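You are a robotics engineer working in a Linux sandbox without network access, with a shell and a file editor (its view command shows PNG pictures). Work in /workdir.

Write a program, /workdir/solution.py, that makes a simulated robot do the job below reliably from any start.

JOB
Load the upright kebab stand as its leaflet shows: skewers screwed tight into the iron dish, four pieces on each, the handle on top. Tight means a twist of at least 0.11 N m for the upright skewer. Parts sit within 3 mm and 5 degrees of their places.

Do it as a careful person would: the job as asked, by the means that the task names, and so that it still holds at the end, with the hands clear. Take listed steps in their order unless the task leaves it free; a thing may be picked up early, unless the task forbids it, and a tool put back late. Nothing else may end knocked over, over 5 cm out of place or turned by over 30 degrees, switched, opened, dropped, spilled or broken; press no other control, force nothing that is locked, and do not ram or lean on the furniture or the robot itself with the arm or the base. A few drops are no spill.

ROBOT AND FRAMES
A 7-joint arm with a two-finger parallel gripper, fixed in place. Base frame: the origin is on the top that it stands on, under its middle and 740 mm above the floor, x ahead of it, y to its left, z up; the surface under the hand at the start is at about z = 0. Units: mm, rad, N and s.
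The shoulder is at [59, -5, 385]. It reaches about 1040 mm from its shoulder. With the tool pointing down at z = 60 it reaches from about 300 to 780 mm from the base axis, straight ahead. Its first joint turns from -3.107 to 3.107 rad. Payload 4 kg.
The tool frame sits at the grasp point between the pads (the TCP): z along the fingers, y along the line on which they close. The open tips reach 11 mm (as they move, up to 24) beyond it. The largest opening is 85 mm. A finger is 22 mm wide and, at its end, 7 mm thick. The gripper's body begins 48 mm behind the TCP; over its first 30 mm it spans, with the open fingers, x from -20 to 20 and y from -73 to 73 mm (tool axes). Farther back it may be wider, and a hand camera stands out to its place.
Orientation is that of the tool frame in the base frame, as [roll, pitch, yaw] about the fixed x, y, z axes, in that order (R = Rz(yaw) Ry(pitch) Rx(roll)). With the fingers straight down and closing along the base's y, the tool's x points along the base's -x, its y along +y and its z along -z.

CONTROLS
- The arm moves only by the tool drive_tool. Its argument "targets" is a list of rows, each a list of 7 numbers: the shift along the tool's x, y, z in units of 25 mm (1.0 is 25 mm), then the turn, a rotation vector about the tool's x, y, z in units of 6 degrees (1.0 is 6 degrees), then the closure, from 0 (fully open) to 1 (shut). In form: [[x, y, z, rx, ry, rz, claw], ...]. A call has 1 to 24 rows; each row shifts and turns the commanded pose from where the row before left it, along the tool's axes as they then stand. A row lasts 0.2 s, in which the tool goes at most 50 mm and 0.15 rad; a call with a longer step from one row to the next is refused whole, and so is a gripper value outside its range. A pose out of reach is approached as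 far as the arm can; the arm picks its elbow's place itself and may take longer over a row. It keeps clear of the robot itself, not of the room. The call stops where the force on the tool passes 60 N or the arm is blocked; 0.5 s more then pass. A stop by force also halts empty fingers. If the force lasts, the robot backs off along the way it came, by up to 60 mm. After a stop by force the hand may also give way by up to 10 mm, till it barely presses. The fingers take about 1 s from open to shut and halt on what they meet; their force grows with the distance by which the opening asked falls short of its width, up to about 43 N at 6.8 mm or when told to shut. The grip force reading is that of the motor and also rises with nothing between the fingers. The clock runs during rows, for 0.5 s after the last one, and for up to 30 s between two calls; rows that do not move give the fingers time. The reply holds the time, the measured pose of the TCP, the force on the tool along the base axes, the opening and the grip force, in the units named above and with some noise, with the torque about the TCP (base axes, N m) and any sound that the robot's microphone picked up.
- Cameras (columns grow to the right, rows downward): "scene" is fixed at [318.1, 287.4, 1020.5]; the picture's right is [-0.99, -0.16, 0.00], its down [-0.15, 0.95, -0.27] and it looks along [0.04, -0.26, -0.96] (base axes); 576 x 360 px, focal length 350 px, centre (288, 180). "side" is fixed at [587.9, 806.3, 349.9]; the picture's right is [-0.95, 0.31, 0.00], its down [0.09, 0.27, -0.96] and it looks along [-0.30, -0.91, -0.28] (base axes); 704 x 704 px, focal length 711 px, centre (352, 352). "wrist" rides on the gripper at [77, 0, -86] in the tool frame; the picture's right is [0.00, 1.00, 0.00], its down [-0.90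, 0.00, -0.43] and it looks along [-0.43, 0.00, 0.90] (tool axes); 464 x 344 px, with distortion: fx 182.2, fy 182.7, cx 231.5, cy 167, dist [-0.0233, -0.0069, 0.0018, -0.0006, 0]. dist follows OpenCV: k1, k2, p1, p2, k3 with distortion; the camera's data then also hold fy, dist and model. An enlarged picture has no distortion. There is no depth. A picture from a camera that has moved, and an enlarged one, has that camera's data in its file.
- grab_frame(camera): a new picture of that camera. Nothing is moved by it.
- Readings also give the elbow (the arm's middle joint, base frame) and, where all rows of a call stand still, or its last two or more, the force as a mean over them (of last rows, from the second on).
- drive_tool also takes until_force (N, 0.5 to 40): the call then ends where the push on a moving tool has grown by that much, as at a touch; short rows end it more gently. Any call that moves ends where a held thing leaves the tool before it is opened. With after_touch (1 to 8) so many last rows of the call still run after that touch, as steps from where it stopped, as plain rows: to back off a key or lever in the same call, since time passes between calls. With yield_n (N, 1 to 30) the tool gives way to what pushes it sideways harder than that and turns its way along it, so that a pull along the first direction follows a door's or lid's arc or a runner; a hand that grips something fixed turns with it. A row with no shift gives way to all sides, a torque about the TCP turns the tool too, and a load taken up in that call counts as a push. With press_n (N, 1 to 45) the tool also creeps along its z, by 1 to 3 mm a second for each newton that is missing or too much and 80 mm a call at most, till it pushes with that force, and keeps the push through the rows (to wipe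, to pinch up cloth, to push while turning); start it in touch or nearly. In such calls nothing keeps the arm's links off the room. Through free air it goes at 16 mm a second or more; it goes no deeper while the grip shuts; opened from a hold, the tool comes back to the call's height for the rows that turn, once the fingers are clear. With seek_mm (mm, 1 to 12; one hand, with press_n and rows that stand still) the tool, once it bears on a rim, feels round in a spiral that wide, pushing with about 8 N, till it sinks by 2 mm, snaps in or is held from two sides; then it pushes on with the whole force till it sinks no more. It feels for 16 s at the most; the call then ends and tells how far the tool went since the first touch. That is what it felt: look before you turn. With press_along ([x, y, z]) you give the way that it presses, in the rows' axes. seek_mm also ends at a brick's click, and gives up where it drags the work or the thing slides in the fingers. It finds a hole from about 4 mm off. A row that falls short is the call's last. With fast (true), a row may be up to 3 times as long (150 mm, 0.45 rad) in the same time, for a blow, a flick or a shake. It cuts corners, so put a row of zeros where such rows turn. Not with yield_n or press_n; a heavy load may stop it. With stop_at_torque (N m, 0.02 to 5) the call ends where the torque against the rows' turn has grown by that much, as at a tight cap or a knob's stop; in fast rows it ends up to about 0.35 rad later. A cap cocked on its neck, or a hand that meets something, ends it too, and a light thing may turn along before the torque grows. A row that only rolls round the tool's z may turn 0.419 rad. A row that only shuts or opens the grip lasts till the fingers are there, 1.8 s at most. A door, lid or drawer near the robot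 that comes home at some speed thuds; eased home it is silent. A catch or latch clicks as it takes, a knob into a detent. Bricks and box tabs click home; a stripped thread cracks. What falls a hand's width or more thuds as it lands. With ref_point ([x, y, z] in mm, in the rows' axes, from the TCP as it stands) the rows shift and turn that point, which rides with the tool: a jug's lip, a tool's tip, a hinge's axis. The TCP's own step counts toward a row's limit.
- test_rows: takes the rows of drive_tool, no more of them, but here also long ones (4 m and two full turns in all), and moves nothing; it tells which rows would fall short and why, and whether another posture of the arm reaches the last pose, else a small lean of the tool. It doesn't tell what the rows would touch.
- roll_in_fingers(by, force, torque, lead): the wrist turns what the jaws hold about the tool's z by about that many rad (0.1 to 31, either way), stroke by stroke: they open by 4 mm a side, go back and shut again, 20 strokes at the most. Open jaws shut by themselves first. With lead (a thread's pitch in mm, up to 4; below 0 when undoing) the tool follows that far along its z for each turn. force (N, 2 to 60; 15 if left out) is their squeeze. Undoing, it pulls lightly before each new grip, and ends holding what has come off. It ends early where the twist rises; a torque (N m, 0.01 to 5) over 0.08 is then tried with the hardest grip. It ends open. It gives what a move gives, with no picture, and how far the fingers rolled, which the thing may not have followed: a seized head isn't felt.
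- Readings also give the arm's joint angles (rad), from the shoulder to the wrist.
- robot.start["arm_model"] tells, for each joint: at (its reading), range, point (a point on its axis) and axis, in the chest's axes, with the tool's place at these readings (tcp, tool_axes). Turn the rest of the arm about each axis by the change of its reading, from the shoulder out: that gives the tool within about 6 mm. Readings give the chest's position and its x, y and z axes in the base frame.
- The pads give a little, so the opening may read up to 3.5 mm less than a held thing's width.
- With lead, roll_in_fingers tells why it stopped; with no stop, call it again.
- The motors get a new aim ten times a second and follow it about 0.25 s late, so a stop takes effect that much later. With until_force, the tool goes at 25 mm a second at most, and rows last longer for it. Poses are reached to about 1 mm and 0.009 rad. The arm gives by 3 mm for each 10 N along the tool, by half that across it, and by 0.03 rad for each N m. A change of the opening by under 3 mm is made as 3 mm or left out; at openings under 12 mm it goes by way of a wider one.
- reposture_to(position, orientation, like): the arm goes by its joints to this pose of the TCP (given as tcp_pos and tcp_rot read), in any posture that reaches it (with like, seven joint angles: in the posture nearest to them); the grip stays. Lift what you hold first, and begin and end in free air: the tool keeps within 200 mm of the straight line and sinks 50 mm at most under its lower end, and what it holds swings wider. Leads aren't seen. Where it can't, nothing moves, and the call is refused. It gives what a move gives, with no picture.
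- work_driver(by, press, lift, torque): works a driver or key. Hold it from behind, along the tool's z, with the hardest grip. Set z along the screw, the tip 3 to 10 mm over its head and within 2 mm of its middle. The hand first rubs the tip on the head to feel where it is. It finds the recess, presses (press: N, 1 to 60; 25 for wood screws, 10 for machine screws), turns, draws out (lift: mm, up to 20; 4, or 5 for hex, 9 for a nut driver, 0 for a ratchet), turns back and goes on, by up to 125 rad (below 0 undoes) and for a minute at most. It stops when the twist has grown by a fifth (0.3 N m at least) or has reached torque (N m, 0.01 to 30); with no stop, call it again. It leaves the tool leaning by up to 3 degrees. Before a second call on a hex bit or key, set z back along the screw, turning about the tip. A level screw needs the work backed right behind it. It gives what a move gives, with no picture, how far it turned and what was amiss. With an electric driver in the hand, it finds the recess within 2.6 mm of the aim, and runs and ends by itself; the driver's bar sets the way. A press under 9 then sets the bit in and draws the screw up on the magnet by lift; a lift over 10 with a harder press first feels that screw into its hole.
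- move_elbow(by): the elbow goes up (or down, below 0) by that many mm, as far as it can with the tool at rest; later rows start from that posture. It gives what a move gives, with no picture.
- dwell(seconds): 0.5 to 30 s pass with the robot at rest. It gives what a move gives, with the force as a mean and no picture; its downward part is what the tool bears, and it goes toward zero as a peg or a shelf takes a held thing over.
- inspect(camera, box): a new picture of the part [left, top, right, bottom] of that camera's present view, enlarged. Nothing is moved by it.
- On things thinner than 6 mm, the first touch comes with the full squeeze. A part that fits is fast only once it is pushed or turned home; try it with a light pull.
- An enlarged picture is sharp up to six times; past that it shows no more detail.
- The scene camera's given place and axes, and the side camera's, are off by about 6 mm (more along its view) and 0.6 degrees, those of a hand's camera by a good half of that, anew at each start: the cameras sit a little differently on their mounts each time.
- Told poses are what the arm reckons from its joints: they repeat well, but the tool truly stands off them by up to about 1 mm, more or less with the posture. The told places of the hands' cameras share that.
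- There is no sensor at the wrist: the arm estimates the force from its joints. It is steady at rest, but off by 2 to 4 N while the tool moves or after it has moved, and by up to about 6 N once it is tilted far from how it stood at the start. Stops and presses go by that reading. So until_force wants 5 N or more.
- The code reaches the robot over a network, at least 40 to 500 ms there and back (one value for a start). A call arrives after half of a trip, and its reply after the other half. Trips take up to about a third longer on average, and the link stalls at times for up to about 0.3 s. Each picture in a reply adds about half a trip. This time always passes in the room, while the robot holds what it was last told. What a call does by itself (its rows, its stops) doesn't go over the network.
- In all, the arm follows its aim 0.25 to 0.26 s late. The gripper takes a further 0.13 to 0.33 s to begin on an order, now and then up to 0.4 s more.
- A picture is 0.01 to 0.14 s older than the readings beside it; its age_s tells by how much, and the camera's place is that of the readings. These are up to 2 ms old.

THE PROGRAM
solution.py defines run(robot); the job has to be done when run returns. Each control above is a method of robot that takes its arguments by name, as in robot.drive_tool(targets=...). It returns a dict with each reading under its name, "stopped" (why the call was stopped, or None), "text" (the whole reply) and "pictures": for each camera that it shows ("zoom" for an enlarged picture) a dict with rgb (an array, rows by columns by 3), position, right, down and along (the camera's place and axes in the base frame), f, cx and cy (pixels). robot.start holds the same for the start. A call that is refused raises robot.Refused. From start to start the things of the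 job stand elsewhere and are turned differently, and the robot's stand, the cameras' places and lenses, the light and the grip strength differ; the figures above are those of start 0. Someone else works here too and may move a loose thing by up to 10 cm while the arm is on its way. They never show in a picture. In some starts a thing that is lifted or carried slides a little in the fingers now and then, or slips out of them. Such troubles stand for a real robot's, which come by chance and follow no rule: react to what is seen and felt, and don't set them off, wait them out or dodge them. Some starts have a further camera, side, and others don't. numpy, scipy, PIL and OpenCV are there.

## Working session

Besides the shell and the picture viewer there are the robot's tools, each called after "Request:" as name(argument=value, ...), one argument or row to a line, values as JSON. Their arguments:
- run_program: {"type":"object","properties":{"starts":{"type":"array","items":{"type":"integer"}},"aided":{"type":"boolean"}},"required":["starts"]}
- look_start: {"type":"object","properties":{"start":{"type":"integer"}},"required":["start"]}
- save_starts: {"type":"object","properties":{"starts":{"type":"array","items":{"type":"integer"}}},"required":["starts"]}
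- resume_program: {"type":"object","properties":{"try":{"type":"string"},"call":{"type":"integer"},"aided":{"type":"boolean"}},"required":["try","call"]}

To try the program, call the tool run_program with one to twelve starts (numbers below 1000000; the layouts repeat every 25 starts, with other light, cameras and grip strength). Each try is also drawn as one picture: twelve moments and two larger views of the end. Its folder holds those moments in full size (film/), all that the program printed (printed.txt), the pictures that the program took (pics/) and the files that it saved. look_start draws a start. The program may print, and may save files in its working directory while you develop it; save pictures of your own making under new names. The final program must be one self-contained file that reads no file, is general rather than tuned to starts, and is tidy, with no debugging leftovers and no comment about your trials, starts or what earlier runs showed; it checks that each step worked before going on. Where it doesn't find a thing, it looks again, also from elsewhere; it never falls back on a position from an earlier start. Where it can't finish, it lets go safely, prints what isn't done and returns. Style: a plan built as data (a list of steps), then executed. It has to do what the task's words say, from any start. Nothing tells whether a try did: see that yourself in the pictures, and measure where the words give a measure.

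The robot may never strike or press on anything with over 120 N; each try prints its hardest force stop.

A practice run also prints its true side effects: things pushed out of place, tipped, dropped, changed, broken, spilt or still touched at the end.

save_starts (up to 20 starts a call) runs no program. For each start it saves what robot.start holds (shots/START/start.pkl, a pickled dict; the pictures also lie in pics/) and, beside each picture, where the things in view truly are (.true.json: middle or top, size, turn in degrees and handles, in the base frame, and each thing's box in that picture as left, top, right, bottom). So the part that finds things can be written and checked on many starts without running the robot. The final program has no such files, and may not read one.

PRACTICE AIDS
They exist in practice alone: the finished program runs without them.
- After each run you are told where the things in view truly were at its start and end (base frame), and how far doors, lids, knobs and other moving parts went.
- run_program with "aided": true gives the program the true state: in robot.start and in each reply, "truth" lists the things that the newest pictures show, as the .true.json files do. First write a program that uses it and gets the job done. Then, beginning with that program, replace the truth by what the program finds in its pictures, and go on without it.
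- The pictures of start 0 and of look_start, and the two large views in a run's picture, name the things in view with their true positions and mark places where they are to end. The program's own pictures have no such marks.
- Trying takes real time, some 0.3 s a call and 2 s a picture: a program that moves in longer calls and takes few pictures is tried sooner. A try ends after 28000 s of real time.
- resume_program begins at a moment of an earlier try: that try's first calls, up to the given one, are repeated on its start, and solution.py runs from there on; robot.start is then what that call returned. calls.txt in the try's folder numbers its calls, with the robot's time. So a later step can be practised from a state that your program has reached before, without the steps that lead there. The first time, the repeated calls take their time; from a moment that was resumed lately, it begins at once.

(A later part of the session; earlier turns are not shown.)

```bash
cd /workdir && cat src/s7_parts.py
```

```text
# --------------------------------------------------------------------------
# The parts, and what is known of where they are
# --------------------------------------------------------------------------

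POSTS = [heading(k * 120 * DEG) * 47.0 for k in range(3)]
DISH_RADIUS, DISH_FLOOR, BOSS_TOP, STUD_TOP = 85.8, 7.2, 18.0, 27.4
NUT_WIDTH, NUT_HEIGHT, ROD_WIDTH, ROD_TOP, SKEWER_LENGTH = 27.5, 16.0, 7.0, 113.4, 132.0
KNOB_WIDTH, KNOB_MIDDLE, HANDLE_HEIGHT, EYE_HEIGHT = 26.0, 20.0, 32.0, 7.8
PITCH, KNURLS = 1.0, 24
TIP = BOSS_TOP + SKEWER_LENGTH
LEDGE = BOSS_TOP + ROD_TOP

DISH_RIM = Turned([(80, 0), (DISH_RADIUS, 17)], [(DISH_RADIUS, 17), (82, 17), (76, DISH_FLOOR)], bore=80.5)
BOSS = Turned([(10.9, DISH_FLOOR), (10.9, 17.9)], [(10.9, 17.9)], [(DISH_FLOOR, 17.9)])
STUD = Turned([(2.1, 17.9), (2.1, STUD_TOP)], [(1.95, STUD_TOP)], [(17.9, STUD_TOP)])
SKEWER = [
    Turned([(13.7, 0), (13.7, 15.8)], [(13.05, 15.8)]),
    Turned([(3.5, 15.8), (3.5, ROD_TOP), (2, ROD_TOP + 0.01), (2, 130.2), (0, SKEWER_LENGTH)],
           [(3.24, ROD_TOP), (2, 130.2)], [(15.8, ROD_TOP), (ROD_TOP + 0.1, 130.2)]),
]
FALLEN_SKEWER = SKEWER + [Turned([(13.7, 0), (13.7, 15.8)], [(13.4, 0)], [(0.5, 15.3)])]
LYING = Pose([-SKEWER_LENGTH / 2, 0, 15.3], rot([0, 96 * DEG, 0]))
HANDLE = [
    Turned([(11, 0), (11, 9), (13, 12), (13, 27), (10, HANDLE_HEIGHT)]),
    *(Turned([(8.03, 0), (8.03, EYE_HEIGHT)], [(8.03, EYE_HEIGHT), (2.34, EYE_HEIGHT)], bore=2.1, at=at)
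      for at in POSTS),
    *(Ridge(*Pose(R=spin(bearing(at)))([[16, y, 6.5], [37, y, 6.5]])) for at in POSTS for y in (-3.43, 3.43)),
]
SLATE_EDGES = [Ridge([*a, 10.7], [*b, 10.7]) for x, y in itertools.product((-133, 133), (-106.4, 106.4))
               for a, b in (([0, y], [0.94 * x, y]), ([x, 0], [x, 0.92 * y]))]


class Part:
    """A skewer, a piece or the handle, which is fitted along its z axis.

    `doubt` is how far its pose may be off, `sag` how far it can slide down in the fingers.
    """

    def __init__(self, name, pose, doubt=0.0):
        self.name, self.pose, self.doubt = name, pose, doubt
        self.kind = KINDS.get(name)
        self.half = np.array([self.kind.width, self.kind.width, self.kind.height]) / 2 if self.kind else None
        self.round = not (self.kind and self.kind.square)
        self.corners = self.kind.powers[0] if self.kind else 2.0
        self.sag = {"skewer": 45.0, "handle": 20.0}.get(name, 5.0)
        self.snags = 0

    @property
    def underside(self):
        return self.half[2] if self.kind else 0.0

    def width(self, turn):
        """The width of a piece between fingers that close square to this direction."""
        return 2 * float(np.linalg.norm(self.half[:2] * [np.sin(turn), np.cos(turn)], self.corners))

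    def askew(self):
        """This piece, to be gripped from any side, even by its corners."""
        piece = copy.copy(self)
        piece.round = True
        return piece

    def flipped(self):
        return Part(self.name, self.pose @ Pose(R=rot([np.pi, 0, 0])))

    def as_it_lies(self):
        """This piece taken as a plain block that stands on whichever side is lowest."""
        level = unit(np.cross(UP, self.pose.axis))
        side = self.pose.R[:, :2] @ ([1, 0] if abs(self.pose.R[2, 0]) > abs(self.pose.R[2, 1]) else [0, 1])
        up = np.cross(self.pose.axis, level) if self.round else side * np.sign(side[2])
        block_ = Part(self.name, Pose(self.pose.p, np.column_stack([self.pose.axis, np.cross(up, self.pose.axis), up])))
        block_.half, block_.round, block_.corners = self.half[::-1], False, self.kind.powers[1]
        return block_

    @property
    def middle(self):
        return self.pose([0, 0, {"skewer": SKEWER_LENGTH / 2, "handle": HANDLE_HEIGHT / 2}.get(self.name, 0)])

    def solids(self, frame=Pose()):
        pose, grow = frame @ self.pose, self.doubt
        if self.name == "skewer":
            return [post(pose, NUT_WIDTH / 2, 0, NUT_HEIGHT, grow), post(pose, ROD_WIDTH / 2, 0, SKEWER_LENGTH, grow)]
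        if self.name == "handle":
            return [post(pose, KNOB_WIDTH / 2, 0, HANDLE_HEIGHT, grow), post(pose, 55, 0, EYE_HEIGHT, grow)]
        if self.round or self.doubt > 2:
            return [post(pose, self.half[1], -self.half[2], self.half[2], grow)]
        return [block(pose, 2 - self.half, self.half - 2, grow + 2)]

    def balls(self, pose):
        """The part at this pose, as balls."""
        if self.name == "skewer":
            balls = np.vstack([balls_in_box([-14, -14, 0], [14, 14, NUT_HEIGHT]), balls_along(UP * 20, UP * 128, 4)])
        elif self.name == "handle":
            balls = np.vstack([balls_along(UP * 8, at + UP * 8, 8) for at in POSTS])
        else:
            balls = balls_in_box(-self.half, self.half)
        return np.column_stack([pose(balls[:, :3]), balls[:, 3]])


class World:
    """The map of the counter. Fitted parts have their poses in the dish's frame."""

    def __init__(self):
        self.dish = self.leaflet = self.rack = self.slate = self.lid = None
        self.loose, self.lost = [], {}
        self.stacks = [[] for _ in POSTS]

    def fitted(self):
        return [part for stack in self.stacks for part in stack]

    def places(self):
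        """The middles of all the parts on the map."""
        return [part.middle for part in self.loose] + [self.dish(part.middle) for part in self.fitted()]

    def solids(self, but=None):
        """The obstacles. Until the leaflet is found, nothing below its height counts as clear."""
        solids = ROBOT_SOLIDS + [block(Pose(), [-2000, -2000, -100], [2000, 2000, 0 if self.leaflet else 280])]
        if not self.leaflet:
            return solids
        half = LEAFLET_WIDTH / 2
        solids += [
            block(leaflet_face(self.leaflet), [-half, 0, -150], [half, LEAFLET_HEIGHT, 0], 12),
            block(self.leaflet, [-2000, 185, 0], [2000, 400, 2000], 15),
            post(self.dish, DISH_RADIUS, 0, DISH_FLOOR),
            Solid("ring", self.dish.raised(8.5), [DISH_RADIUS - 4, 4, 8.5]),
            block(self.rack, -RACK_SIZE * [0.5, 0.5, 0], RACK_SIZE * [0.5, 0.5, 1]),
            block(self.slate, (SLATE_SIZE + 5) * [-0.5, -0.5, 0], (SLATE_SIZE + [5, 5, 0]) * [0.5, 0.5, 1]),
        ]
        for at, stack in zip(POSTS, self.stacks):
            solids.append(post(self.dish @ Pose(at), 11, 0, BOSS_TOP if stack else STUD_TOP))
        if self.lid:
            solids += [post(self.lid, radius, 0, top) for radius, top in ((LID_RADIUS, 15), (95, 32), (25, 65))]
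        solids += [solid for part in self.fitted() if part is not but for solid in part.solids(self.dish)]
        return solids + [solid for part in self.loose if part is not but for solid in part.solids()]

    def floor(self, point):
        """The height of what a thing at this point stands on."""
        for pose, size in ((self.slate, SLATE_SIZE), (self.rack, RACK_SIZE)):
            if (np.abs(pose.local(point)[:2]) < size[:2] / 2).all():
                return size[2]
        return DISH_FLOOR if self.in_dish(point) else 0.0

    def in_dish(self, point):
        return norm((point - self.dish.p)[:2]) < DISH_RADIUS

    def mislay(self, part, near):
        """Notes where to look first for a part that has got away."""
        self.lost[part.name] = at_height(near, self.floor(near))

    def stand_model(self):
        """The dish with all that is fitted to its studs."""
        model = [DISH_RIM]
        for at, stack in zip(POSTS, self.stacks):
            if not stack:
                model += [BOSS.moved(at), STUD.moved(at)]
            for part in stack:
                if part.kind:
                    radius = part.kind.width * 0.6
                    model.append(Turned([(radius, -part.underside), (radius, part.underside)], at=part.pose.p))
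                else:
                    model += [body.moved(part.pose.p) for body in SKEWER]
        return model

    def seat(self, name, post_number):
        """Where the next piece on this skewer belongs, in the dish's frame: on the stack, a face to the middle."""
        height = BOSS_TOP + NUT_HEIGHT + sum(part.kind.height for part in self.stacks[post_number][1:])
        at = POSTS[post_number]
        return Pose(at + UP * (height + KINDS[name].height / 2), spin(bearing(at)))

    def lanes(self, piece):
        """Ways out for a hemmed-in piece: each a cost, and where a touch on the piece's top begins and ends.

        In the dish they lead to the rim, midway between two skewers. Elsewhere they lead away from tall things.
        """
        top = piece.pose.p + UP * piece.kind.extent(UP @ piece.pose.R)
        if not self.in_dish(top):
            solids = self.solids(but=piece)
            return [(3 * (90 - min(solid.distance(at_height(top + step, 90)) for solid in solids)), top, top + step)
                    for step in ring(45, 8)]
        lanes = []
        for at in POSTS:
            end, aside = at_height(self.dish(-unit(at) * 56), top[2]), self.dish.R @ np.cross(UP, unit(at))
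            lanes.append((2 * norm(end - top), top + aside * np.clip(aside @ (end - top), -9, 9), end))
        return lanes

    def free_spots(self, near):
        """Places on the slate with room for the fingers round them, the nearest first."""
        grid = np.array(list(itertools.product(range(-100, 101, 25), range(-75, 76, 25))), float)
        spots = self.slate(flat(grid, SLATE_SIZE[2]))
        room = np.array([min([norm((part.pose.p - spot)[:2]) for part in self.loose] + [85.0]) for spot in spots])
        awkward = np.maximum(np.abs(np.linalg.norm((spots - SHOULDER)[:, :2], axis=1) - 470) - 110, 0)
        return spots[np.argsort(0.1 * np.linalg.norm(spots - near, axis=1) + 0.3 * awkward - room)]
```

```bash
cd /workdir && cat src/s8_eyes.py
```

```text
# --------------------------------------------------------------------------
# Finding and measuring things
# --------------------------------------------------------------------------


def first(found):
    return next((thing for thing in found if thing is not None), None)


def calibrated(views, rough, model):
    """Fits the views' mount and the empty dish together; gives the dish's pose and its support."""
    heights = [rough.raised(z) for z in range(-10, 11, 2)]
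    middle = reconcile(views, [search([DISH_RIM], heights, view, 18, 1.5).p for view in views])
    turned = [Pose(middle, spin(turn * DEG)) for turn in range(0, 120, 3)]
    pose = max((fit(model, search(model, turned, view, 0, 1.5), views, spread(1, 0.5, 0.05, 3), 4)
                for view in views[-3:]), key=lambda result: result[1])[0]
    level = Pose(at_height(pose.p, 0), spin(pose.yaw))
    return fit(model, level, views, spread(3, 0.5, 0.05, 2), 4, spread(3, 3, 0.4, 0.4))


def spot_skewers(view, world, centre):
    """Supports and poses of what may be skewers that the map lacks, lying or upright, the best first."""
    chart = Chart(view, at_height(centre, 12), 200, 1.5)
    edges = chart.edges([1, 0, 0], 0.03)
    side = [[0, 13.7], [16, 13.7], [16, 3.5], [113, 3.5]] - np.array([SKEWER_LENGTH / 2, 0])
    shape = polygon(np.vstack([side[::-1], side * [1, -1]]), 1.5, closed=False)
    lying = [(FALLEN_SKEWER, pose.raised(world.floor(pose.p)) @ LYING, spread(2, 3, 2, 3))
             for _, pose in chart.match(edges, shape, np.arange(0, 360, 2.5) * DEG, 0.2, signed=False)]
    upright = [(SKEWER, pose.raised(world.floor(pose.p)), spread(2, 0.5, 0.3, 0.01))
               for _, pose in chart.match(edges, circle(13.4), [0.0], 0.15, signed=False)]
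    taken = world.places()
    found = []
    for candidates in (lying, upright):
        places = list(taken)
        for model, pose, leeway in candidates:
            middle = pose(UP * SKEWER_LENGTH / 2)
            if len(places) < len(taken) + 8 and all(norm((middle - place)[:2]) > 15 for place in places):
                places.append(middle)
                found.append(fit(model, search(model, [pose], view, 8, 1.0), [view], leeway, 4)[::-1])
    return sorted((result for result in found if result[0] > 0.35), key=lambda result: -result[0])


def spot_knob(views, base, near):
    """The middle of the handle's knob, if two of the views agree on a brown patch near this point."""
    lines = [[(score, view.pose.p, unit(point - view.pose.p))
              for score, point in spot_blobs(view, base, "knob", near, 130, KNOB_WIDTH / 2)[:3]] for view in views]
    best = (0.0, None)
    for pair in (pair for two in itertools.combinations(lines, 2) for pair in itertools.product(*two)):
        scores, origins, directions = map(np.array, zip(*pair))
        point = meeting(origins, directions)
        if norm(np.cross(point - origins, directions)) < 4 and point[2] > 8 and norm(point - near) < 130:
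            best = max(best, (scores.sum(), point), key=lambda found: found[0])
    return best[1]


def handle_pose(views, foot, knob):
    """The handle's pose and support: level near the foot, or else leaning any way about its knob."""
    turns = [spin(turn * DEG) for turn in range(0, 120, 4)]
    level = [Pose(foot, turn) for turn in turns]
    fits = [fit(HANDLE, search(HANDLE, level, view, 26, 2.0), views, spread(3, 1, 0.3, 3)) for view in views]
    if knob is not None and max(support for _, support in fits) < 0.75:
        leans = [rot(way) for way in [0 * UP, *ring(11 * DEG, 6), *ring(22 * DEG, 12), *ring(33 * DEG, 16)]]
        leaning = [Pose(knob, lean @ turn) @ Pose(-UP * KNOB_MIDDLE) for lean in leans for turn in turns]
        fits += [fit(HANDLE, search(HANDLE, leaning, view, 4, 2.0), views, spread(3, 3, 5, 3), 12)
                 for view in views[:2]]
    return max(fits, key=lambda result: result[1])


def knurl_wave(view, foot):
    """The knurls of the nut that stands here, as a complex number whose angle follows the nut's turn."""
    angles = bearing(foot.local(view.pose.p)) + np.arange(-50, 50.1, 0.5) * DEG
    flank = np.array([heading(angle) for angle in angles])[:, None] * 13.5 + np.arange(3.0, 14.0)[:, None] * UP
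    light = np.nan_to_num(view.at(foot(flank))[..., 0]).mean(1)
    ripple = (light - ndimage.gaussian_filter1d(light, 16)) * np.hanning(len(light))
    return np.mean(ripple * np.exp(1j * KNURLS * angles))


class Eyes:
    """Moves the hand camera about and keeps the map up to date."""

    def __init__(self, robot, arm, world):
        self.arm, self.world = arm, world
        self.cameras = Cameras(robot, arm)
        self.overviews = []
        self.scene_mount, self.scene_tones, self.hand_tones = Pose(), None, None
        self.mirages, self.rejected = [], []

    def scene(self):
        view = self.cameras.scene()
        view.seat(self.scene_mount)
        return view

    def look(self, point, depth, twist):
        """Takes the hand to where its camera sees the point; the twist counts from the way out from the base."""
        out, solids, balls = bearing(point - SHOULDER), self.world.solids(), self.arm.balls()
        others = [solid for solid in solids if solid.distance(point) > 6]
        options = itertools.product((0, 25, 50, 90, 130), range(-50, 51, 10), (0, -20, 20, -45, 45))
        failures = 0
        for extra, lean, turn in sorted(options, key=lambda o: o[0] + 1.5 * abs(o[1]) + abs(o[2])):
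            axes = rot(heading(out + np.pi / 2) * lean * DEG) @ hand_axes(out + twist + turn * DEG)
            pose = hand_at(point, axes, depth + extra)
            if not reachable(pose) or clearance([pose], balls, solids)[0] < 12:
                continue
            eye = pose(self.cameras.on_hand.p)
            sight = np.linspace(point + unit(eye - point) * 25, eye, 16)
            if min(solid.distance(sight).min() for solid in others) < 13:
                continue
            try:
                return self.arm.travel(pose)
            except Unreachable:
                failures += 1
                if failures == 4:
                    break
        raise Unreachable("no place to look from")

    def looks(self, point, depth, twists):
        """Goes round these looks from the nearer end, leaving out those that cannot be had."""
        now = twist_of(self.arm.pose)
        near = [abs(twist_of(hand_at(point, hand_axes(bearing(point - SHOULDER) + t * DEG), depth)) - now)
                for t in (twists[0], twists[-1])]
        for twist in twists if near[0] <= near[1] else twists[::-1]:
            try:
                self.look(point, depth, twist * DEG)
            except Unreachable:
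                continue
            yield twist

    # The layout

    def survey(self):
        """Looks from high up, here and there, until the dish, the leaflet, the rack and the slate are found."""
        self.arm.line(self.arm.lifted(self.arm.pose, 380))
        self.arm.roll(self.arm.joints[6] - np.clip(self.arm.joints[6], -1.5, 1.5))
        middle = bearing(self.arm.pose.p - SHOULDER)
        views = [self.cameras.scene()]
        dish = spot_dish(views[0])
        if dish:
            middle = bearing(dish.p - SHOULDER)
        matches = {name: [] for name in FIXTURES}
        for count, (turn, radius) in enumerate([(0, 400), (50, 400), (-50, 400), (-25, 560), (25, 560),
                                                (95, 400), (-95, 400), (140, 400), (-140, 400)], 1):
            way = middle + turn * DEG
            try:
                self.arm.travel(Pose(at_height(SHOULDER, 380) + heading(way) * radius, hand_axes(way, -15 * DEG)))
            except Unreachable:
                continue
            views += [self.cameras.wide(), self.cameras.scene()]
            dish = dish or first(spot_dish(view) for view in views[-2:])
            for name, spot in FIXTURES.items() if dish else ():
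                matches[name] += [spot(view, dish) for view in views[len(matches[name]):]]
            found = {name: agreed(poses) for name, poses in matches.items()}
            if count >= 3 and all(found.values()):
                break
        else:
            raise Trouble("the dish, the leaflet, the rack or the slate is not in sight")
        self.overviews = views
        self.world.dish = dish
        vars(self.world).update(found)
        self.expect_skewers(15.0)

    def expect_skewers(self, doubt):
        places = self.world.rack([[k * RACK_PITCH, 0, RACK_SIZE[2]] for k in (-1, 0, 1)])
        self.world.loose = [Part("skewer", Pose(place), doubt) for place in places]

    def calibrate(self):
        """Finds how the hand camera truly sits, from views of the empty dish all round."""
        world, views = self.world, []
        for depth, twists in ((240, (-45, 135)), (110, (-135, -45, 45, 135))):
            for _ in self.looks(world.dish.p + UP * 15, depth, twists):
                if not views:
                    world.dish = spot_dish(self.cameras.wide()) or world.dish
                views.append(self.cameras.close(world.dish.p + UP * 15, 104))
        if len(views) < 4:
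            raise Trouble("too few views of the dish")
        pose, support = calibrated(views, world.dish, world.stand_model())
        note("calibrate", views, support, pose.p, pose.yaw / DEG, views[0].mount.p, rotvec(views[0].mount.R) / DEG)  # dev
        if support < 0.55:
            raise Trouble("the dish does not fit its pictures")
        world.dish, self.cameras.mount = Pose(pose.p, spin(pose.yaw)), views[0].mount
        self.hand_tones = np.nanmedian([counter_tones(view, world.dish) for view in views[:2]], 0)

    def chart(self):
        """Maps the rack, the slate, the lid and the pieces with the calibrated camera."""
        world = self.world
        for view in self.overviews:
            seen = None if view.blinds else spot_dish(view)
            if seen and norm(seen.p - world.dish.p) < 50:
                self.scene_tones = counter_tones(view, seen)
                self.scene_mount = Pose(at_height(world.dish.p - seen.p, 0) @ view.told.R)
                break
        for view in self.overviews:
            view.seat(self.cameras.mount if view.blinds else self.scene_mount)
        views = sorted(self.overviews, key=lambda view: not view.blinds)
        for name, spot in FIXTURES.items():
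            setattr(world, name, agreed(spot(view, world.dish) for view in views) or getattr(world, name))
        self.expect_skewers(8.0)
        views = [self.cameras.wide() for _ in self.looks(world.slate.p, 300, (-90, 0, 90))]
        fits = [fit(SLATE_EDGES, search(SLATE_EDGES, [world.slate], view, 16, 2.0), views, spread(5, 0.1, 0.1, 2))
                for view in views]
        pose, support = max(fits, key=lambda result: result[1], default=(None, 0.0))
        if support > 0.3:
            world.slate = Pose(at_height(pose.p, 0), spin(pose.yaw))
        world.lid = first(spot_lid(view, world.slate, world.dish) for view in views + self.overviews)
        for view in views:
            self.notice(view, world.slate.p, 330)
        note("fixtures", [], [(*p.p[:2].round().tolist(), round(p.yaw / DEG)) for p in (world.leaflet, world.rack, world.slate)].__repr__())  # dev
        note("chart", views, support, world.lid and world.slate.local(world.lid.p), len(world.loose) - 3, [(p.name[:2], *p.pose.p[:2].round().astype(int).tolist()) for p in world.loose[3:]])  # dev

    def notice(self, view, centre, reach, names=KINDS, least=0.45):
        """Enters the pieces that a wide view shows into the map."""
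        world = self.world
        base, doubt = (self.hand_tones, 4.0) if view.blinds else (self.scene_tones, 9.0)
        fitted = [(part.name, world.dish(part.pose.p)) for part in world.fitted()]
        for name in names:
            for score, point in spot_blobs(view, base, name, at_height(centre, 22), reach) if base is not None else ():
                if score < least:
                    break
                ray = unit(point - view.pose.p)
                level = world.floor(point) + 0.75 * KINDS[name].height
                point = at_height(point + ray * (level - point[2]) / ray[2], level - 0.25 * KINDS[name].height)
                behind = world.leaflet.local(point)
                if (any(norm(np.cross(place - point, ray)) < 22 for other, place in fitted if other == name)
                        or any(other == name and norm(place - point) < 15 for other, place in self.mirages)
                        or behind[1] > 0 and abs(behind[0]) < LEAFLET_WIDTH / 2):
                    continue
                known = first(part for part in world.loose if part.name == name and norm(part.pose.p - point) < 28)
                if known is None:
                    world.loose.append(Part(name, Pose(point), doubt))
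                elif known.doubt >= doubt or norm(known.pose.p - point) > 2.5 * doubt:
                    known.pose, known.doubt = Pose(point), doubt

    def hunt(self, name):
        """Looks over the counter for a piece of this kind, ever more widely."""
        world = self.world
        for least, centre, twists in ((0.4, world.slate.p, (-90, 0)), (0.3, world.dish.p, (-120, 0, 120)),
                                      (0.2, world.slate.p, (45, 135)), (0.15, world.dish.p, (-60, 60))):
            for _ in self.looks(centre, 300, twists):
                self.notice(self.cameras.wide(), centre, 450, [name], least)
                self.notice(self.scene(), world.dish.p, 550, [name], max(least, 0.4))
                if any(part.name == name for part in world.loose):
                    return
        self.mirages.clear()
        raise Trouble(f"no {name} piece is in sight")

    # The parts

    def piece(self, name):
        """Finds a loose piece of this kind and measures it. One that has fallen into the dish comes first."""
        world = self.world
        if world.lost.pop(name, None) is not None:
            for _ in self.looks(world.dish.p, 240, (-90, 90)):
                self.notice(self.cameras.wide(), world.dish.p, 120, [name], 0.3)
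        for _ in range(8):
            if not any(part.name == name for part in world.loose):
                self.hunt(name)
            part = min((part for part in world.loose if part.name == name), key=self.awkwardness)
            if self.measure_piece(part):
                return part
        raise Trouble(f"no {name} piece could be measured")

    def awkwardness(self, part):
        """Low for a part that is well known and stands free."""
        gap = min([norm(other.pose.p - part.pose.p) for other in self.world.loose if other is not part] + [70])
        urgency = 250 * self.world.in_dish(part.pose.p)
        return 40 * part.snags + 3 * part.doubt - gap - urgency + 0.05 * norm(part.pose.p - self.world.slate.p)

    def measure_piece(self, part):
        world, sightings = self.world, []
        for _ in self.looks(part.pose.p, 65, (-120, 0, 120)):
            if not sightings:
                part.doubt = max(part.doubt, 4.0)
                self.notice(self.cameras.wide(), part.pose.p, 170)
            sightings.append(self.sight(part))
            if sightings[-1].area < 450:
                break
        seen = [sighting for sighting in sightings if sighting.area >= 450]
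        pose, misfit = piece_pose(part.kind, seen) if len(seen) >= 2 else (None, np.inf)
        note("piece", [s.view for s in sightings], part.name, [round(s.area) for s in sightings], misfit,  # dev
             pose and pose.p, pose and pose.tilt / DEG)  # dev
        rejections = sum(name == part.name and norm(place - part.pose.p) < 20 for name, place in self.rejected)
        if misfit > 0.8 + 0.3 * min(rejections, 2) or len(seen) < len(sightings):
            world.loose.remove(part)
            (self.mirages if len(sightings) == 1 else self.rejected).append((part.name, part.pose.p))
            return False
        if pose.axis @ (UP + 0.3 * unit(pose.p - world.slate.p)) < 0:
            pose = pose @ Pose(R=rot([np.pi, 0, 0]))
        if pose.tilt < 9.5 * DEG:
            pose = Pose(pose.p, swing(pose.axis, UP) @ pose.R)
        part.pose, part.doubt = pose, 0.0
        world.loose = [other for other in world.loose
                       if other is part or other.name != part.name or norm(other.pose.p - pose.p) > 30]
        return True

    def sight(self, part):
        """A sighting of the piece from where the hand is; it is taken again if the piece is off its middle."""
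        threaded = [self.world.dish(other.pose.p) for other in self.world.fitted() if other.kind]
        screens = [point for point in threaded if norm((point - part.pose.p)[:2]) < 90]
        for _ in range(3):
            view = self.cameras.close(part.pose.p, 36)
            sighting = Sighting(view, part.kind, part.pose.p, self.hand_tones, 30, screens)
            if sighting.area < 300 or norm(view.onto(sighting.middle, part.pose.p[2]) - part.pose.p) < 6:
                break
            part.pose = Pose(view.onto(sighting.middle, part.pose.p[2]))
        return sighting

    def skewer(self):
        """Measures a loose skewer: one that has got away, or else the one that is easiest to get at."""
        world = self.world
        known = [part for part in world.loose if part.name == "skewer"]
        if known and "skewer" not in world.lost:
            part = min(known, key=lambda part: 200 * part.snags + abs(norm((part.pose.p - SHOULDER)[:2]) - 450))
            if self.measure_skewer(part):
                return part
            world.loose.remove(part)
            world.mislay(part, part.pose.p)
        near = world.lost.pop("skewer", world.rack.p)
        for centre in (near, world.dish.p, world.rack.p, *(near + step for step in ring(230, 6)), world.slate.p):
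            for _ in self.looks(at_height(centre, 10), 220, (-60, 60)):
                view = self.cameras.close(centre, 170)
                found = spot_skewers(view, world, centre)
                note("skewers", [view], [(round(s, 2), *p.p.round().tolist(), round(p.tilt / DEG)) for s, p in found], (centre, WORLD(world)))  # dev
                for part in (Part("skewer", pose) for _, pose in found[:2]):
                    if self.measure_skewer(part) and all(norm(part.middle - place) > 20 for place in world.places()):
                        world.loose.append(part)
                        return part
        raise Trouble("no skewer is in sight")

    def measure_skewer(self, part):
        upright = part.pose.tilt < 20 * DEG
        model, leeway = (SKEWER, spread(3, 1, 0.3, 0.01)) if upright else (FALLEN_SKEWER, spread(3, 5, 4, 3))
        views, pose = [], part.pose
        for _ in self.looks(part.middle, 110, (-60, 0, 60)):
            views.append(self.cameras.close(pose([[0, 0, 5], [0, 0, 125]]), 22))
            if len(views) == 1:
                pose = search(model, [pose], views[0], 22 if upright else 8, 1.0)
        if len(views) < 2:
            return False
        pose, support = fit(model, pose, views, leeway, 6 if upright else 12)
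        note("skewer", views, support, pose.p, pose.p - part.pose.p, pose.tilt / DEG, ((pose.p, pose.R), (part.pose.p, part.pose.R)))  # dev
        if support > 0.45:
            part.pose, part.doubt = pose, 0.0
        return support > 0.45

    def handle(self):
        """Finds the handle by its wooden knob and measures it."""
        world, tried = self.world, []
        known = [part.pose.p for part in world.loose if part.name == "handle"]
        if "handle" in world.lost:
            known += [world.dish.p + UP * LEDGE, world.lost["handle"]]
        world.loose = [part for part in world.loose if part.name != "handle"]
        for foot in itertools.chain(known, self.knobs()):
            if all(norm(foot - place) > 25 for place in tried):
                tried.append(foot)
                pose = self.measure_handle(foot)
                if pose:
                    world.loose.append(Part("handle", pose))
                    return world.loose[-1]
        raise Trouble("the handle is not in sight")

    def measure_handle(self, foot):
        """The pose of the handle near this point, or None. If its knob shows elsewhere, the camera goes there."""
        for _ in range(2):
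            views = [self.cameras.close(foot, 80) for _ in self.looks(foot + UP * KNOB_MIDDLE, 80, (-60, 0, 60))]
            if len(views) < 2:
                break
            knob = spot_knob(views, self.hand_tones, foot + UP * KNOB_MIDDLE)
            pose, support = handle_pose(views, foot, knob)
            note("handle", views, support, pose.p, pose.p - foot, pose.tilt / DEG, knob)  # dev
            if support > 0.5:
                return pose
            if knob is None or norm(knob - UP * KNOB_MIDDLE - foot) < 20:
                break
            foot = knob - UP * KNOB_MIDDLE
        return None

    def knobs(self):
        """From one place after another, the points under brown patches that may be the handle's knob."""
        world = self.world
        beyond = world.rack.p + unit(world.rack.p - world.dish.p) * 80
        for centre, twists in ((beyond, (0, 90)), (world.dish.p, (-90, 90)), (world.slate.p, (-90, 90))):
            for _ in self.looks(centre, 280, twists):
                found = [(norm(point - beyond) / 1500 - score, point)
                         for view, base in ((self.cameras.wide(), self.hand_tones), (self.scene(), self.scene_tones))
                         if base is not None
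                         for score, point in spot_blobs(view, base, "knob", at_height(centre, 25), 400, KNOB_WIDTH / 2)
                         if score > 0.3 and norm(point - world.dish.p) > 90 and world.leaflet.local(point)[1] < 185]
                for _, point in sorted(found, key=lambda blob: blob[0])[:2]:
                    yield at_height(point, world.floor(point))

    def handle_is_at(self, seat):
        views = [self.cameras.close(seat.p, 70) for _ in self.looks(seat.p + UP * KNOB_MIDDLE, 80, (-60, 60))]
        pose, support = fit(HANDLE, seat, views, spread(2, 4, 3, 2), 12)
        note("handle on", views, support, seat.local(pose.p), pose.tilt / DEG)  # dev
        return support > 0.35 and abs(pose.p[2] - seat.p[2]) < 2 and pose.tilt < 2.5 * DEG

    def stand(self, view=None):
        """Measures the dish with what is on it, from where the hand is."""
        world = self.world
        model, leeway = world.stand_model(), spread(2, 0.7, 0.05, 2)

        def around(place, turns, view):
            turned = [Pose(place, spin(world.dish.yaw + turn * DEG)) for turn in turns]
            return fit(model, search(model, turned, view, 16, 1.5), [view], leeway, 6)

        view = view or self.stand_view()
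        pose, support = fit(model, world.dish, [view], leeway, 6)
        if support < 0.5:
            wider = around(world.dish.p, range(-12, 13, 2), view)
            pose, support = max((pose, support), wider, key=lambda result: result[1])
        note("stand", [view], support, pose.p - world.dish.p, wrap(pose.yaw - world.dish.yaw) / DEG)  # dev
        if support >= 0.35:
            world.dish = Pose(pose.p, spin(pose.yaw))
            return
        for seen in filter(None, map(spot_dish, (self.cameras.wide(), self.scene()))):
            pose, support = around(seen.p, range(-58, 59, 2), self.cameras.close(seen.p + UP * 15, 104))
            if support >= 0.35 or norm(seen.p - world.dish.p) > 16:
                world.dish = Pose(pose.p, spin(pose.yaw)) if support >= 0.35 else Pose(seen.p, world.dish.R)
                break
        raise Trouble("the stand is not where it was")

    def stand_view(self, also=()):
        rim = flat(circle(DISH_RADIUS, 12)[0], 15)
        tips = [at + UP * (BOSS_TOP + SKEWER_LENGTH) for at, stack in zip(POSTS, self.world.stacks) if stack]
        return self.cameras.close(np.vstack([self.world.dish(np.vstack([rim, *tips])), *also]), 14)

    def sits_on(self, name, post_number, needed=1):
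        """Whether a piece of this kind shows at its seat on the skewer, from so many sides."""
        seat = self.world.dish(self.world.seat(name, post_number).p)
        outward = (bearing(seat - self.world.dish.p) - bearing(seat - SHOULDER)) / DEG
        twists = sorted(wrap(outward + turn, 360) for turn in (-50, 0, 50))
        for _ in itertools.chain([None] if needed == 1 else [], self.looks(seat, TIP + 30 - seat[2], twists)):
            view = self.cameras.close(seat, 50)
            sighting = Sighting(view, KINDS[name], seat, self.hand_tones, 24)
            note("height", [view], name, sighting.area, sighting.area and norm(np.cross(seat - view.pose.p, view.rays(sighting.middle))))  # dev
            needed -= sighting.area > 400 and norm(np.cross(seat - view.pose.p, view.rays(sighting.middle))) < 6
            if not needed:
                return True
        return False
```

```bash
cd /workdir && cat src/s9a_hands.py; cat lib.py ex/dev.py
```

```text
# --------------------------------------------------------------------------
# Gripping and carrying
# --------------------------------------------------------------------------

LEANS = (0, 6, 12, 18, 24, 30, 36, 42, 48, 54)
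TOUCH = 7.0
DRAG_PRESS = 6.0


class Hold:
    """How a part is gripped: at which height on its axis, how far the fingers may pass that, and the openings."""

    def __init__(self, part, turn=0.0, play=6.0, height=84.0):
        self.turn = turn
        if part.kind:
            self.height, self.room, self.width = 0.0, min(part.underside - 2.5, 10.5), part.width(turn)
            self.shut, self.open = self.width - 3.5, self.width + 2 * play
            return
        if part.name == "handle":
            self.height, self.room, self.width = KNOB_MIDDLE, 9.5, KNOB_WIDTH
        elif part.pose.tilt < 20 * DEG:
            self.height, self.room, self.width = height, 16.0, ROD_WIDTH
        else:
            self.height, self.room, self.width = 36.0, 9.0, ROD_WIDTH
        self.shut, self.open = 0.0, self.width + 3 * play

    def bite(self, lean):
        """How far the finger tips reach past the gripped point."""
        return (self.room - PAD_HALF_WIDTH * abs(np.sin(lean))) / np.cos(lean)

    def grasp(self, lean, shy=0.0):
        """The tool's pose in the part's frame; `shy` holds the fingers back."""
        return hand_at(UP * self.height, hand_axes(self.turn, lean), tip_depth(self.width) - self.bite(lean) + shy)


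class Move:
    """A chosen way to take a part and the poses to which it is then to go."""

    def __init__(self, cost, part, hold, grasp, poses):
        self.cost, self.part, self.hold, self.grasp, self.poses = cost, part, hold, grasp, poses


def backed(pose, by):
    return pose.shifted(-pose.axis * by)


def steepness(pose):
    """The cost of a leaning hand; it is higher where the camera hangs low."""
    lean = angle_between(pose.axis, -UP) / DEG
    return lean * (0.6 if pose.R[2, 0] < 0 else 0.5) + 4 * max(lean - 45, 0)


class Hands:
    """Picks parts up, carries them and puts them down."""

    def __init__(self, arm, world, eyes):
        self.arm, self.world, self.eyes = arm, world, eyes
        self.part = self.hold = self.in_hand = None
        self.shunned = []

    def strain(self, poses, opening, solids, least=1.5):
        """The cost of having the hand at these poses: infinite if it cannot be, high where it went wrong before."""
        if not all(reachable(pose) for pose in poses):
            return np.inf
        gap = clearance(poses, self.arm.balls(opening, np.zeros((0, 4))), solids).min()
        if gap < least:
            return np.inf
        spans = [norm(wrist_of(pose) - SHOULDER) for pose in poses]
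        cost = 3 * max(5 - gap, 0) + 0.3 * max(WRIST_REACH[0] + 20 - min(spans), max(spans) - WRIST_REACH[1] + 20, 0)
        cost += 0.3 * max(abs(twist_of(poses[0])) / DEG - 135, 0)
        for bad in self.shunned:
            if norm(bad.p - poses[-1].p) < 25 and abs(bad.R[:, 1] @ poses[-1].R[:, 1]) > 0.9:
                cost += 40 if angle_between(bad.axis, poses[-1].axis) > 9 * DEG else 80
        return cost

    def taking(self, part, turn, lean, solids):
        """The cheapest hold on the part from this direction: its cost, the hold and the tool's pose on the part."""
        best = (np.inf, None, None)
        for shy, play in itertools.product((0, 2, 4, 7, 10), (6.0, 3.0)):
            hold = Hold(part, turn, play)
            grasp, cost = hold.grasp(lean, shy), 4 * shy + 2 * (6 - play) + 10 * max(shy - hold.bite(lean), 0)
            pose = part.pose @ grasp
            if cost < best[0] and shy * np.cos(lean) < hold.room + 1:
                cost += max(self.strain([backed(pose, 45), backed(pose, 20), pose], hold.open, solids),
                            self.strain([pose.raised(30), pose], hold.width, solids))
                best = min(best, (cost, hold, grasp), key=lambda option: option[0])
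        return best

    def choose(self, part, places, solids=None, liking=lambda turn: 0.0):
        """The best move of the part to one of the places, or None. A place is a cost and the part's poses there."""
        solids = solids or self.world.solids(but=part)
        options = []
        for turn, lean in itertools.product(range(0, 360, 15 if part.round else 90), {*LEANS, *np.negative(LEANS)}):
            grasp = Hold(part, turn * DEG).grasp(lean * DEG)
            cost = steepness(part.pose @ grasp) + steepness(places[0][1][0] @ grasp) + liking(turn)
            options.append((cost + 0.02 * abs(twist_of(part.pose @ grasp)) / DEG, turn * DEG, lean * DEG))
        best, limit = None, 300.0
        for cost, turn, lean in sorted(options):
            if cost >= limit:
                break
            taking, hold, grasp = self.taking(part, turn, lean, solids)
            for extra, poses in places:
                if cost + taking + extra < limit:
                    total = cost + taking + extra + self.strain([pose @ grasp for pose in poses], hold.open, solids)
                    if total < limit:
                        best, limit = Move(total, part, hold, grasp, poses), total
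        note("choose", [], part.name, best and (round(best.cost), round(angle_between(best.grasp.axis, -UP) / DEG * np.sign(-best.grasp.R[2, 0])), best.hold.open).__repr__(), (WORLD(self.world), ))  # dev
        return best

    def go(self, pose, then):
        """Travels to the pose from which the others are to be reached; they are shunned if that cannot be."""
        try:
            self.arm.travel(pose, then=then)
        except Unreachable:
            self.shunned.append(then[-1])
            raise

    def approach(self, pose, within=1.2):
        """Comes in along the fingers, feeling for anything in the way."""
        arm = self.arm
        start = backed(pose, min(32.0, norm(pose.p - arm.pose.p)))
        if norm(start.p - arm.pose.p) > 1.5:
            arm.line(start)
        if self.feel(pose, 4.0) and norm(pose.p - arm.pose.p) > 2.0:
            note("blocked", [], pose.local(arm.pose.p), arm.force)  # dev
            self.shunned.append(pose)
            arm.line(start)
            raise Trouble("something is in the way of the fingers")
        arm.settle(pose, within=within)

    def feel(self, goal, step, force=TOUCH):
        """Moves until the goal or a touch, and tells whether it touched. A touch counts once it is felt twice."""
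        arm, last = self.arm, None
        for _ in range(4):
            if not arm.line(goal, step, until_force=force):
                return False
            note("felt", [], arm.reply["stopped"][:60], norm(goal.p - arm.pose.p))  # dev
            if norm(goal.p - arm.pose.p) < 1.2 or last is not None and norm(arm.pose.p - last) < 1.2:
                break
            last = arm.pose.p
        return True

    def take(self, move, original=None):
        """Grips the part."""
        arm, part, hold = self.arm, move.part, move.hold
        pose = part.pose @ move.grasp
        arm.grip(hold.open)
        self.go(backed(pose, 32), [pose])
        self.approach(pose)
        seen = arm.pose.inverse() @ part.pose
        arm.grip(hold.shut)
        self.world.loose.remove(original or part)
        self.part, self.hold = part, hold
        note("take", [], part.name, arm.opening, arm.reply["grasp_force"], pose.local(arm.pose.p))  # dev
        if not arm.gripping() or abs(arm.opening - hold.width) > 3.6:
            self.world.loose.append(Part(part.name, part.pose, 6.0))
            self.shunned.append(pose)
            self.let_go()
            arm.line(backed(arm.pose, 40))
            raise Trouble(f"the {part.name} is not between the fingers")
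        middle = seen(UP * hold.height)
        self.carry(seen.turned(swing(seen.axis, seen.axis * [1, 0, 1]), middle).shifted(middle * [0, -1, 0]))

    def lift(self):
        if self.arm.line(self.arm.pose.raised(30), 8.0):
            raise Trouble(f"the {self.part.name} did not come up")

    def carry(self, in_hand):
        sagged = in_hand.shifted(-self.arm.pose.R[2] * self.part.sag)
        self.in_hand, self.arm.load = in_hand, np.vstack([self.part.balls(in_hand), self.part.balls(sagged)])

    def holding(self):
        return self.part is not None and self.arm.gripping()

    def held_pose(self):
        return self.arm.pose @ self.in_hand

    def for_part(self, pose):
        """The tool's pose that has the held part at this one."""
        return pose @ self.in_hand.inverse()

    def bring(self, poses):
        """Carries the part to the first of these poses."""
        self.go(self.for_part(poses[0]), [self.for_part(pose) for pose in poses[1:]])

    def place(self, pose, within=1.2):
        """Moves the part straight to the pose, with its underside true."""
        goal = self.for_part(pose)
        if self.feel(goal, 4.0, 10.0) and norm(goal.p - self.arm.pose.p) > 2.0:
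            raise Trouble(f"the {self.part.name} has met something too soon")
        self.arm.settle(goal, self.in_hand(-UP * self.part.underside), within)

    def let_go(self):
        self.arm.grip(self.hold.open)
        self.part = self.in_hand = self.arm.load = None

    def spots(self, part, near):
        """Free places on the slate where the part could stand upright."""
        return [(3.0 * rank, [pose.raised(20 + part.sag), pose])
                for rank, spot in enumerate(self.world.free_spots(near)[:6])
                for pose in (Pose(spot + UP * part.underside, spin(turn * DEG)) for turn in range(0, 360, 30))]

    def set_down(self, poses=None):
        """Stands the held part on the slate and leaves it there."""
        arm, part = self.arm, self.part
        if poses is None:
            solids, grasp = self.world.solids(), self.in_hand.inverse()
            poses = min(self.spots(part, arm.pose.p), key=lambda place: place[0] + self.strain(
                [pose @ grasp for pose in place[1]], self.hold.open, solids, 0.5))[1]
        self.bring(poses)
        if not self.feel(self.for_part(poses[-1].raised(12)), 3.0, 8.0):
            self.arm.settle(self.for_part(poses[-1].raised(12)))
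            self.feel(self.for_part(poses[-1].raised(1.0)), 1.5, 5.0)
        self.let_go()
        self.world.loose.append(Part(part.name, poses[-1], 3.0))
        arm.line(backed(arm.pose, 45))
        return self.world.loose[-1]

    def move_to_slate(self, part):
        """Stands a measured part on a free spot, upright if it can; gives it as it is then, or None."""
        guises = [(0, part)]
        if part.kind and part.pose.tilt > 50 * DEG:
            guises += [(30, part.flipped()), (150, part.as_it_lies()), (270, part.as_it_lies().askew())]
        elif not part.round:
            guises += [(120, part.askew())]
        best, solids = (np.inf, None), self.world.solids(but=part)
        for cost, guise in guises:
            move = self.choose(guise, self.spots(guise, part.pose.p), solids) if cost + 45 < best[0] else None
            if move and cost + move.cost < best[0]:
                best = (cost + move.cost, move)
        if best[1] is None:
            return None
        self.take(best[1], part)
        self.lift()
        return self.set_down(best[1].poses)

    def dragging(self, piece):
        """The tool's poses at the start and the end of a drag, with the shut finger tips on the piece; or None."""
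        solids, options = self.world.solids(but=piece), []
        corners = [[PAD_HALF_WIDTH, PAD_THICKNESS, tip_depth(0)], [7.5, 13, tip_depth(0) - 7]]
        tips = np.vstack([np.multiply(corners, [x, y, 1]) for x in (-1, 1) for y in (-1, 1)])
        for (cost, start, end), lean, veer, roll in itertools.product(
                self.world.lanes(piece), (0, 15, 25, 35, 45, 55), range(-90, 91, 15), range(0, 360, 90)):
            axes = hand_axes(bearing(end - start) + veer * DEG, lean * DEG) @ spin(roll * DEG)
            lowest = axes @ tips[tips @ axes[2] < min(tips @ axes[2]) + 1].mean(0)
            options.append((cost + lean + 0.2 * abs(veer), Pose(start - lowest, axes), Pose(end - lowest, axes)))
        best = (np.inf, None)
        for cost, start, end in sorted(options, key=lambda option: option[0]):
            if cost < best[0]:
                poses = [*(end.raised(height) for height in (TIP, 100, 70, 40)),
                         *straight(end.raised(25), start.raised(7)), start, *straight(start, end)]
                cost += 3 * self.strain(poses, 0, solids, -1.5)
                best = min(best, (cost, (start, end)), key=lambda option: option[0])
        note("dragging", [], best[0], best[1] and angle_between(best[1][0].axis, -UP) / DEG, self.world.dish.local(piece.pose.p))  # dev
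        return best[1]

    def drag(self, piece):
        """Draws a piece that cannot be gripped out of its corner, feeling all the way down to it."""
        arm, poses = self.arm, self.dragging(piece)
        if poses is None:
            return
        start, end = poses
        arm.grip(0.0)
        self.go(end.raised(TIP), [end.raised(25), start.raised(7), start, end])
        self.shunned.append(end)
        piece.doubt = 10.0
        if not self.feel(end.raised(25), 5.0):
            if not self.feel(start.raised(7), 4.0):
                self.stroke(start, end)
                piece.pose = piece.pose.shifted(at_height(arm.pose.p - start.p, 0) / 2)
                arm.line(arm.pose.raised(10), 6.0)
            self.feel(end.raised(25), 5.0)
        arm.line(end.raised(TIP), 15.0)
        arm.rest()

    def stroke(self, start, end):
        """Touches down at the start and goes toward the end, step by step under a light press."""
        arm = self.arm
        self.feel(start.raised(-6), 1.0, 5.0)
        height = touch = arm.pose.p[2]
        for pose in [start, *straight(start, end, 4.0)]:
            height = max(height + max(0.3 * (arm.force[2] - DRAG_PRESS), -1.5), touch - 4)
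            arm.line(Pose(at_height(pose.p, height), pose.R), 4.0)
            note("dragged", [], round(norm((arm.pose.p - end.p)[:2])), arm.pose.p[2] - start.p[2], arm.force)  # dev
            if norm(arm.force[:2]) > 2 * DRAG_PRESS:
                break

    def swing_round(self, pose, centre, angle, opening, solids, least):
        """The poses of the hand round the upright through the centre, as far toward the angle as it can go."""
        path = [pose]
        for turn in np.arange(1, abs(angle) // (4 * DEG) + 1) * 4 * DEG * np.sign(angle):
            pose = path[0].turned(spin(turn), centre)
            if not reachable(pose) or abs(posture(pose)[6]) > 2.7 and abs(posture(pose)[6]) > abs(posture(path[-1])[6]):
                break
            path.append(pose)
        gaps = clearance(path, self.arm.balls(opening, np.zeros((0, 4))), solids)
        return path[1:int(np.argmax(np.append(gaps, -1) < least))]

    def sweep(self, centre, angle, solids, lead=0.0):
        """Turns the hand about the upright through the centre, sinking by the lead; tells how far it turned."""
        arm = self.arm
        start = arm.pose
        path = self.swing_round(start, centre, angle, arm.opening, solids, 3.0)
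        path = [pose.raised(-lead * (k + 1) * 4 / 360) for k, pose in enumerate(path)]
        while path and not arm.can_follow(path):
            path = path[:-4]
        if not path:
            return 0.0
        turned = len(path) * 4 * DEG
        if angle_between(start.axis, -UP) < 0.015 and norm((start.p - centre)[:2]) < 0.8:
            stopped = arm.roll(-np.sign(angle) * turned, lead * turned / (2 * np.pi))
        else:
            stopped = arm.follow(path)
        if stopped:
            raise Trouble(f"the hand was stopped in its turn ({stopped})")
        return turned
import sys,pickle,json,glob,time,os
sys.path.insert(0,'/workdir')
from build import source
open('/tmp/_sol.py','w').write(source())
exec(compile(source(),'/tmp/_sol.py','exec'))
from mont import mont
np.set_printoptions(precision=2,suppress=True,linewidth=170)
def start(s):
    st=pickle.load(open(f'/workdir/shots/{s}/start.pkl','rb'))
    tr={}
    for c in ('scene','wrist','side'):
        f=f'/workdir/shots/{s}/pics/000_{c}.true.json'
        if os.path.exists(f):
            for t in json.load(open(f))['things']: tr[(t['name'],tuple(t['centre']))]=t
    return st,list(tr.values())
def bgr(v): return np.ascontiguousarray(v.rgb[...,::-1])
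def dots(im,px,col=(0,255,255),r=1,k=1):
    for p in np.asarray(px).reshape(-1,2):
        if np.all(np.abs(p)<1e4): cv2.circle(im,tuple(np.round(((p+.5)*k-.5)*16).astype(int).tolist()),int(r*16),col,-1,cv2.LINE_AA,4)
def label(im,t,at=(4,16),col=(0,255,255),s=.5): cv2.putText(im,str(t),at,0,s,col,1,cv2.LINE_AA)
STARTS=sorted(int(d) for d in os.listdir('/workdir/shots'))
DATA={int(d.split('start')[1]):d for d in sorted(glob.glob('/workdir/runs/01[34]_start*'))}
def data(s): return pickle.load(open(DATA[s]+'/data.pkl','rb'))
def views(D,tag,mount=Pose()):
    out=[]
    for e in D['log']:
        if e['tag']==tag:
            v=View(e['pic'],mount); v.hand=Pose(e['p'],e['R']); v.blinds=finger_solids(v.hand,e['w']); v.truth=e['truth']; v.w=e['w']; v.q=e['q']; out.append(v)
    return out

def overlay(model,pose,v,k=2,im=None,col=(0,0,255)):
    im=cv2.resize(bgr(v),None,fx=k,fy=k,interpolation=cv2.INTER_CUBIC) if im is None else im
    pts,n=outline(model,pose,v,6); dots(im,v.project(pose(pts)),col,.9,k); return im

def runlog(r,keep=lambda log,i:True):
    d=sorted(glob.glob(f'/workdir/runs/{r}*'))[0]; L=pickle.load(open(d+'/log.pkl','rb'))
    for i,e in enumerate(L['log']):
        vs=[]
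        for x in e['views'] if keep(L['log'],i) else []:
            v=View({**x['raw'],'rgb':cv2.imdecode(x['png'],1)},Pose(*x['mount']),Pose(*x['told'])); v.hand=Pose(*x['hand']); v.w=x['w']; v.raw=x['raw']; v.blinds=finger_solids(v.hand,v.w); vs.append(v)
        e['views']=vs
    return L

def mkworld(W):
    w=World()
    for k,v in W['fixed'].items(): setattr(w,k,v and Pose(*v))
    w.loose=[Part(n,Pose(*p),d) for n,p,d in W['loose']]
    w.stacks=[[Part(n,Pose(*p),d) for n,p,d in s] for s in W['stacks']]
    return w
def sheet(ims,cols,out='v/a.png',w=464):
    mont([cv2.resize(i,(w,int(w*.75)),interpolation=cv2.INTER_AREA) for i in ims],out,cols)
import pickle, time
LOG = []
np.set_printoptions(precision=2, suppress=True, linewidth=200)
def short(v):
    if isinstance(v, tuple): return ''
    if isinstance(v, (float, np.floating)): return f'{v:.2f}'
    return str(v)
def note(tag, views, *values):
    line = tag + ' ' + ' '.join(short(v) for v in values)
    with open('log.txt', 'a') as f: f.write(f'{len(LOG)} ' + line + '\n')
    LOG.append(dict(tag=tag, values=values, views=[dict(png=cv2.imencode('.png', v.rgb)[1], told=(v.told.p, v.told.R), mount=(v.mount.p, v.mount.R), hand=(v.hand.p, v.hand.R), w=v.w, raw={k: x for k, x in v.raw.items() if k != 'rgb'}) for v in views]))
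def WORLD(w):
    pp = lambda p: p and (p.p, p.R)
    part = lambda p: (p.name, pp(p.pose), p.doubt)
    return dict(fixed={k: pp(getattr(w, k)) for k in ('dish', 'leaflet', 'rack', 'slate', 'lid')}, loose=[part(p) for p in w.loose], stacks=[[part(p) for p in s] for s in w.stacks])
def TRUTH(job, name):
    if 'truth' not in job.arm.robot.start or True: return ''
    r = job.arm.robot.grab_frame(camera='wrist')
    return [(t['centre'][:2], t['yaw']) for t in r['truth'] if name in t['name']]
_read = Arm.read
USUAL = {'t','tcp_pos','tcp_rot','contact_force','mean force','wrist_torque','width','grasp_force','joint angles','stopped','text','pictures','elbow','chest position','chest axes','arm_model','truth','stops so far','heard',"joints allow a turn about the tool's z of"}
def _reading(self, reply):
    extra = {k: v for k, v in reply.items() if k not in USUAL and not k.startswith('stopped in')}
    if extra or any(w in reply.get('text', '') for w in ('sound', 'thud', 'click', 'crack', 'heard')): note('EXTRA', [], str(extra)[:200], [l for l in reply.get('text', '').splitlines() if any(w in l for w in ('sound', 'thud', 'click', 'crack', 'heard'))])
    if reply['stopped'] and 'changed by as much' not in reply['stopped']: note('STOP', [], reply['stopped'][:200])
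    return _read(self, reply)
Arm.read = _reading
_run = run
_Job = Job.__init__
JOBS = []
def _init(self, robot): JOBS.append(self); _Job(self, robot)
Job.__init__ = _init
def run(robot):
    t0 = time.time()
    try: _run(robot)
    except Exception as e:
        import traceback
        note('CRASH', [], traceback.format_exc()); print('CRASH', repr(e)[:100])
    finally:
        j = JOBS[0]; w = j.world
        pickle.dump(dict(log=LOG, tones=j.eyes.hand_tones, world={k: (getattr(w, k).p, getattr(w, k).R) for k in ('dish', 'leaflet', 'rack', 'slate', 'lid') if getattr(w, k)}), open('log.pkl', 'wb'))
        print('real', round(time.time() - t0), 'cpu', round(time.process_time()))
```

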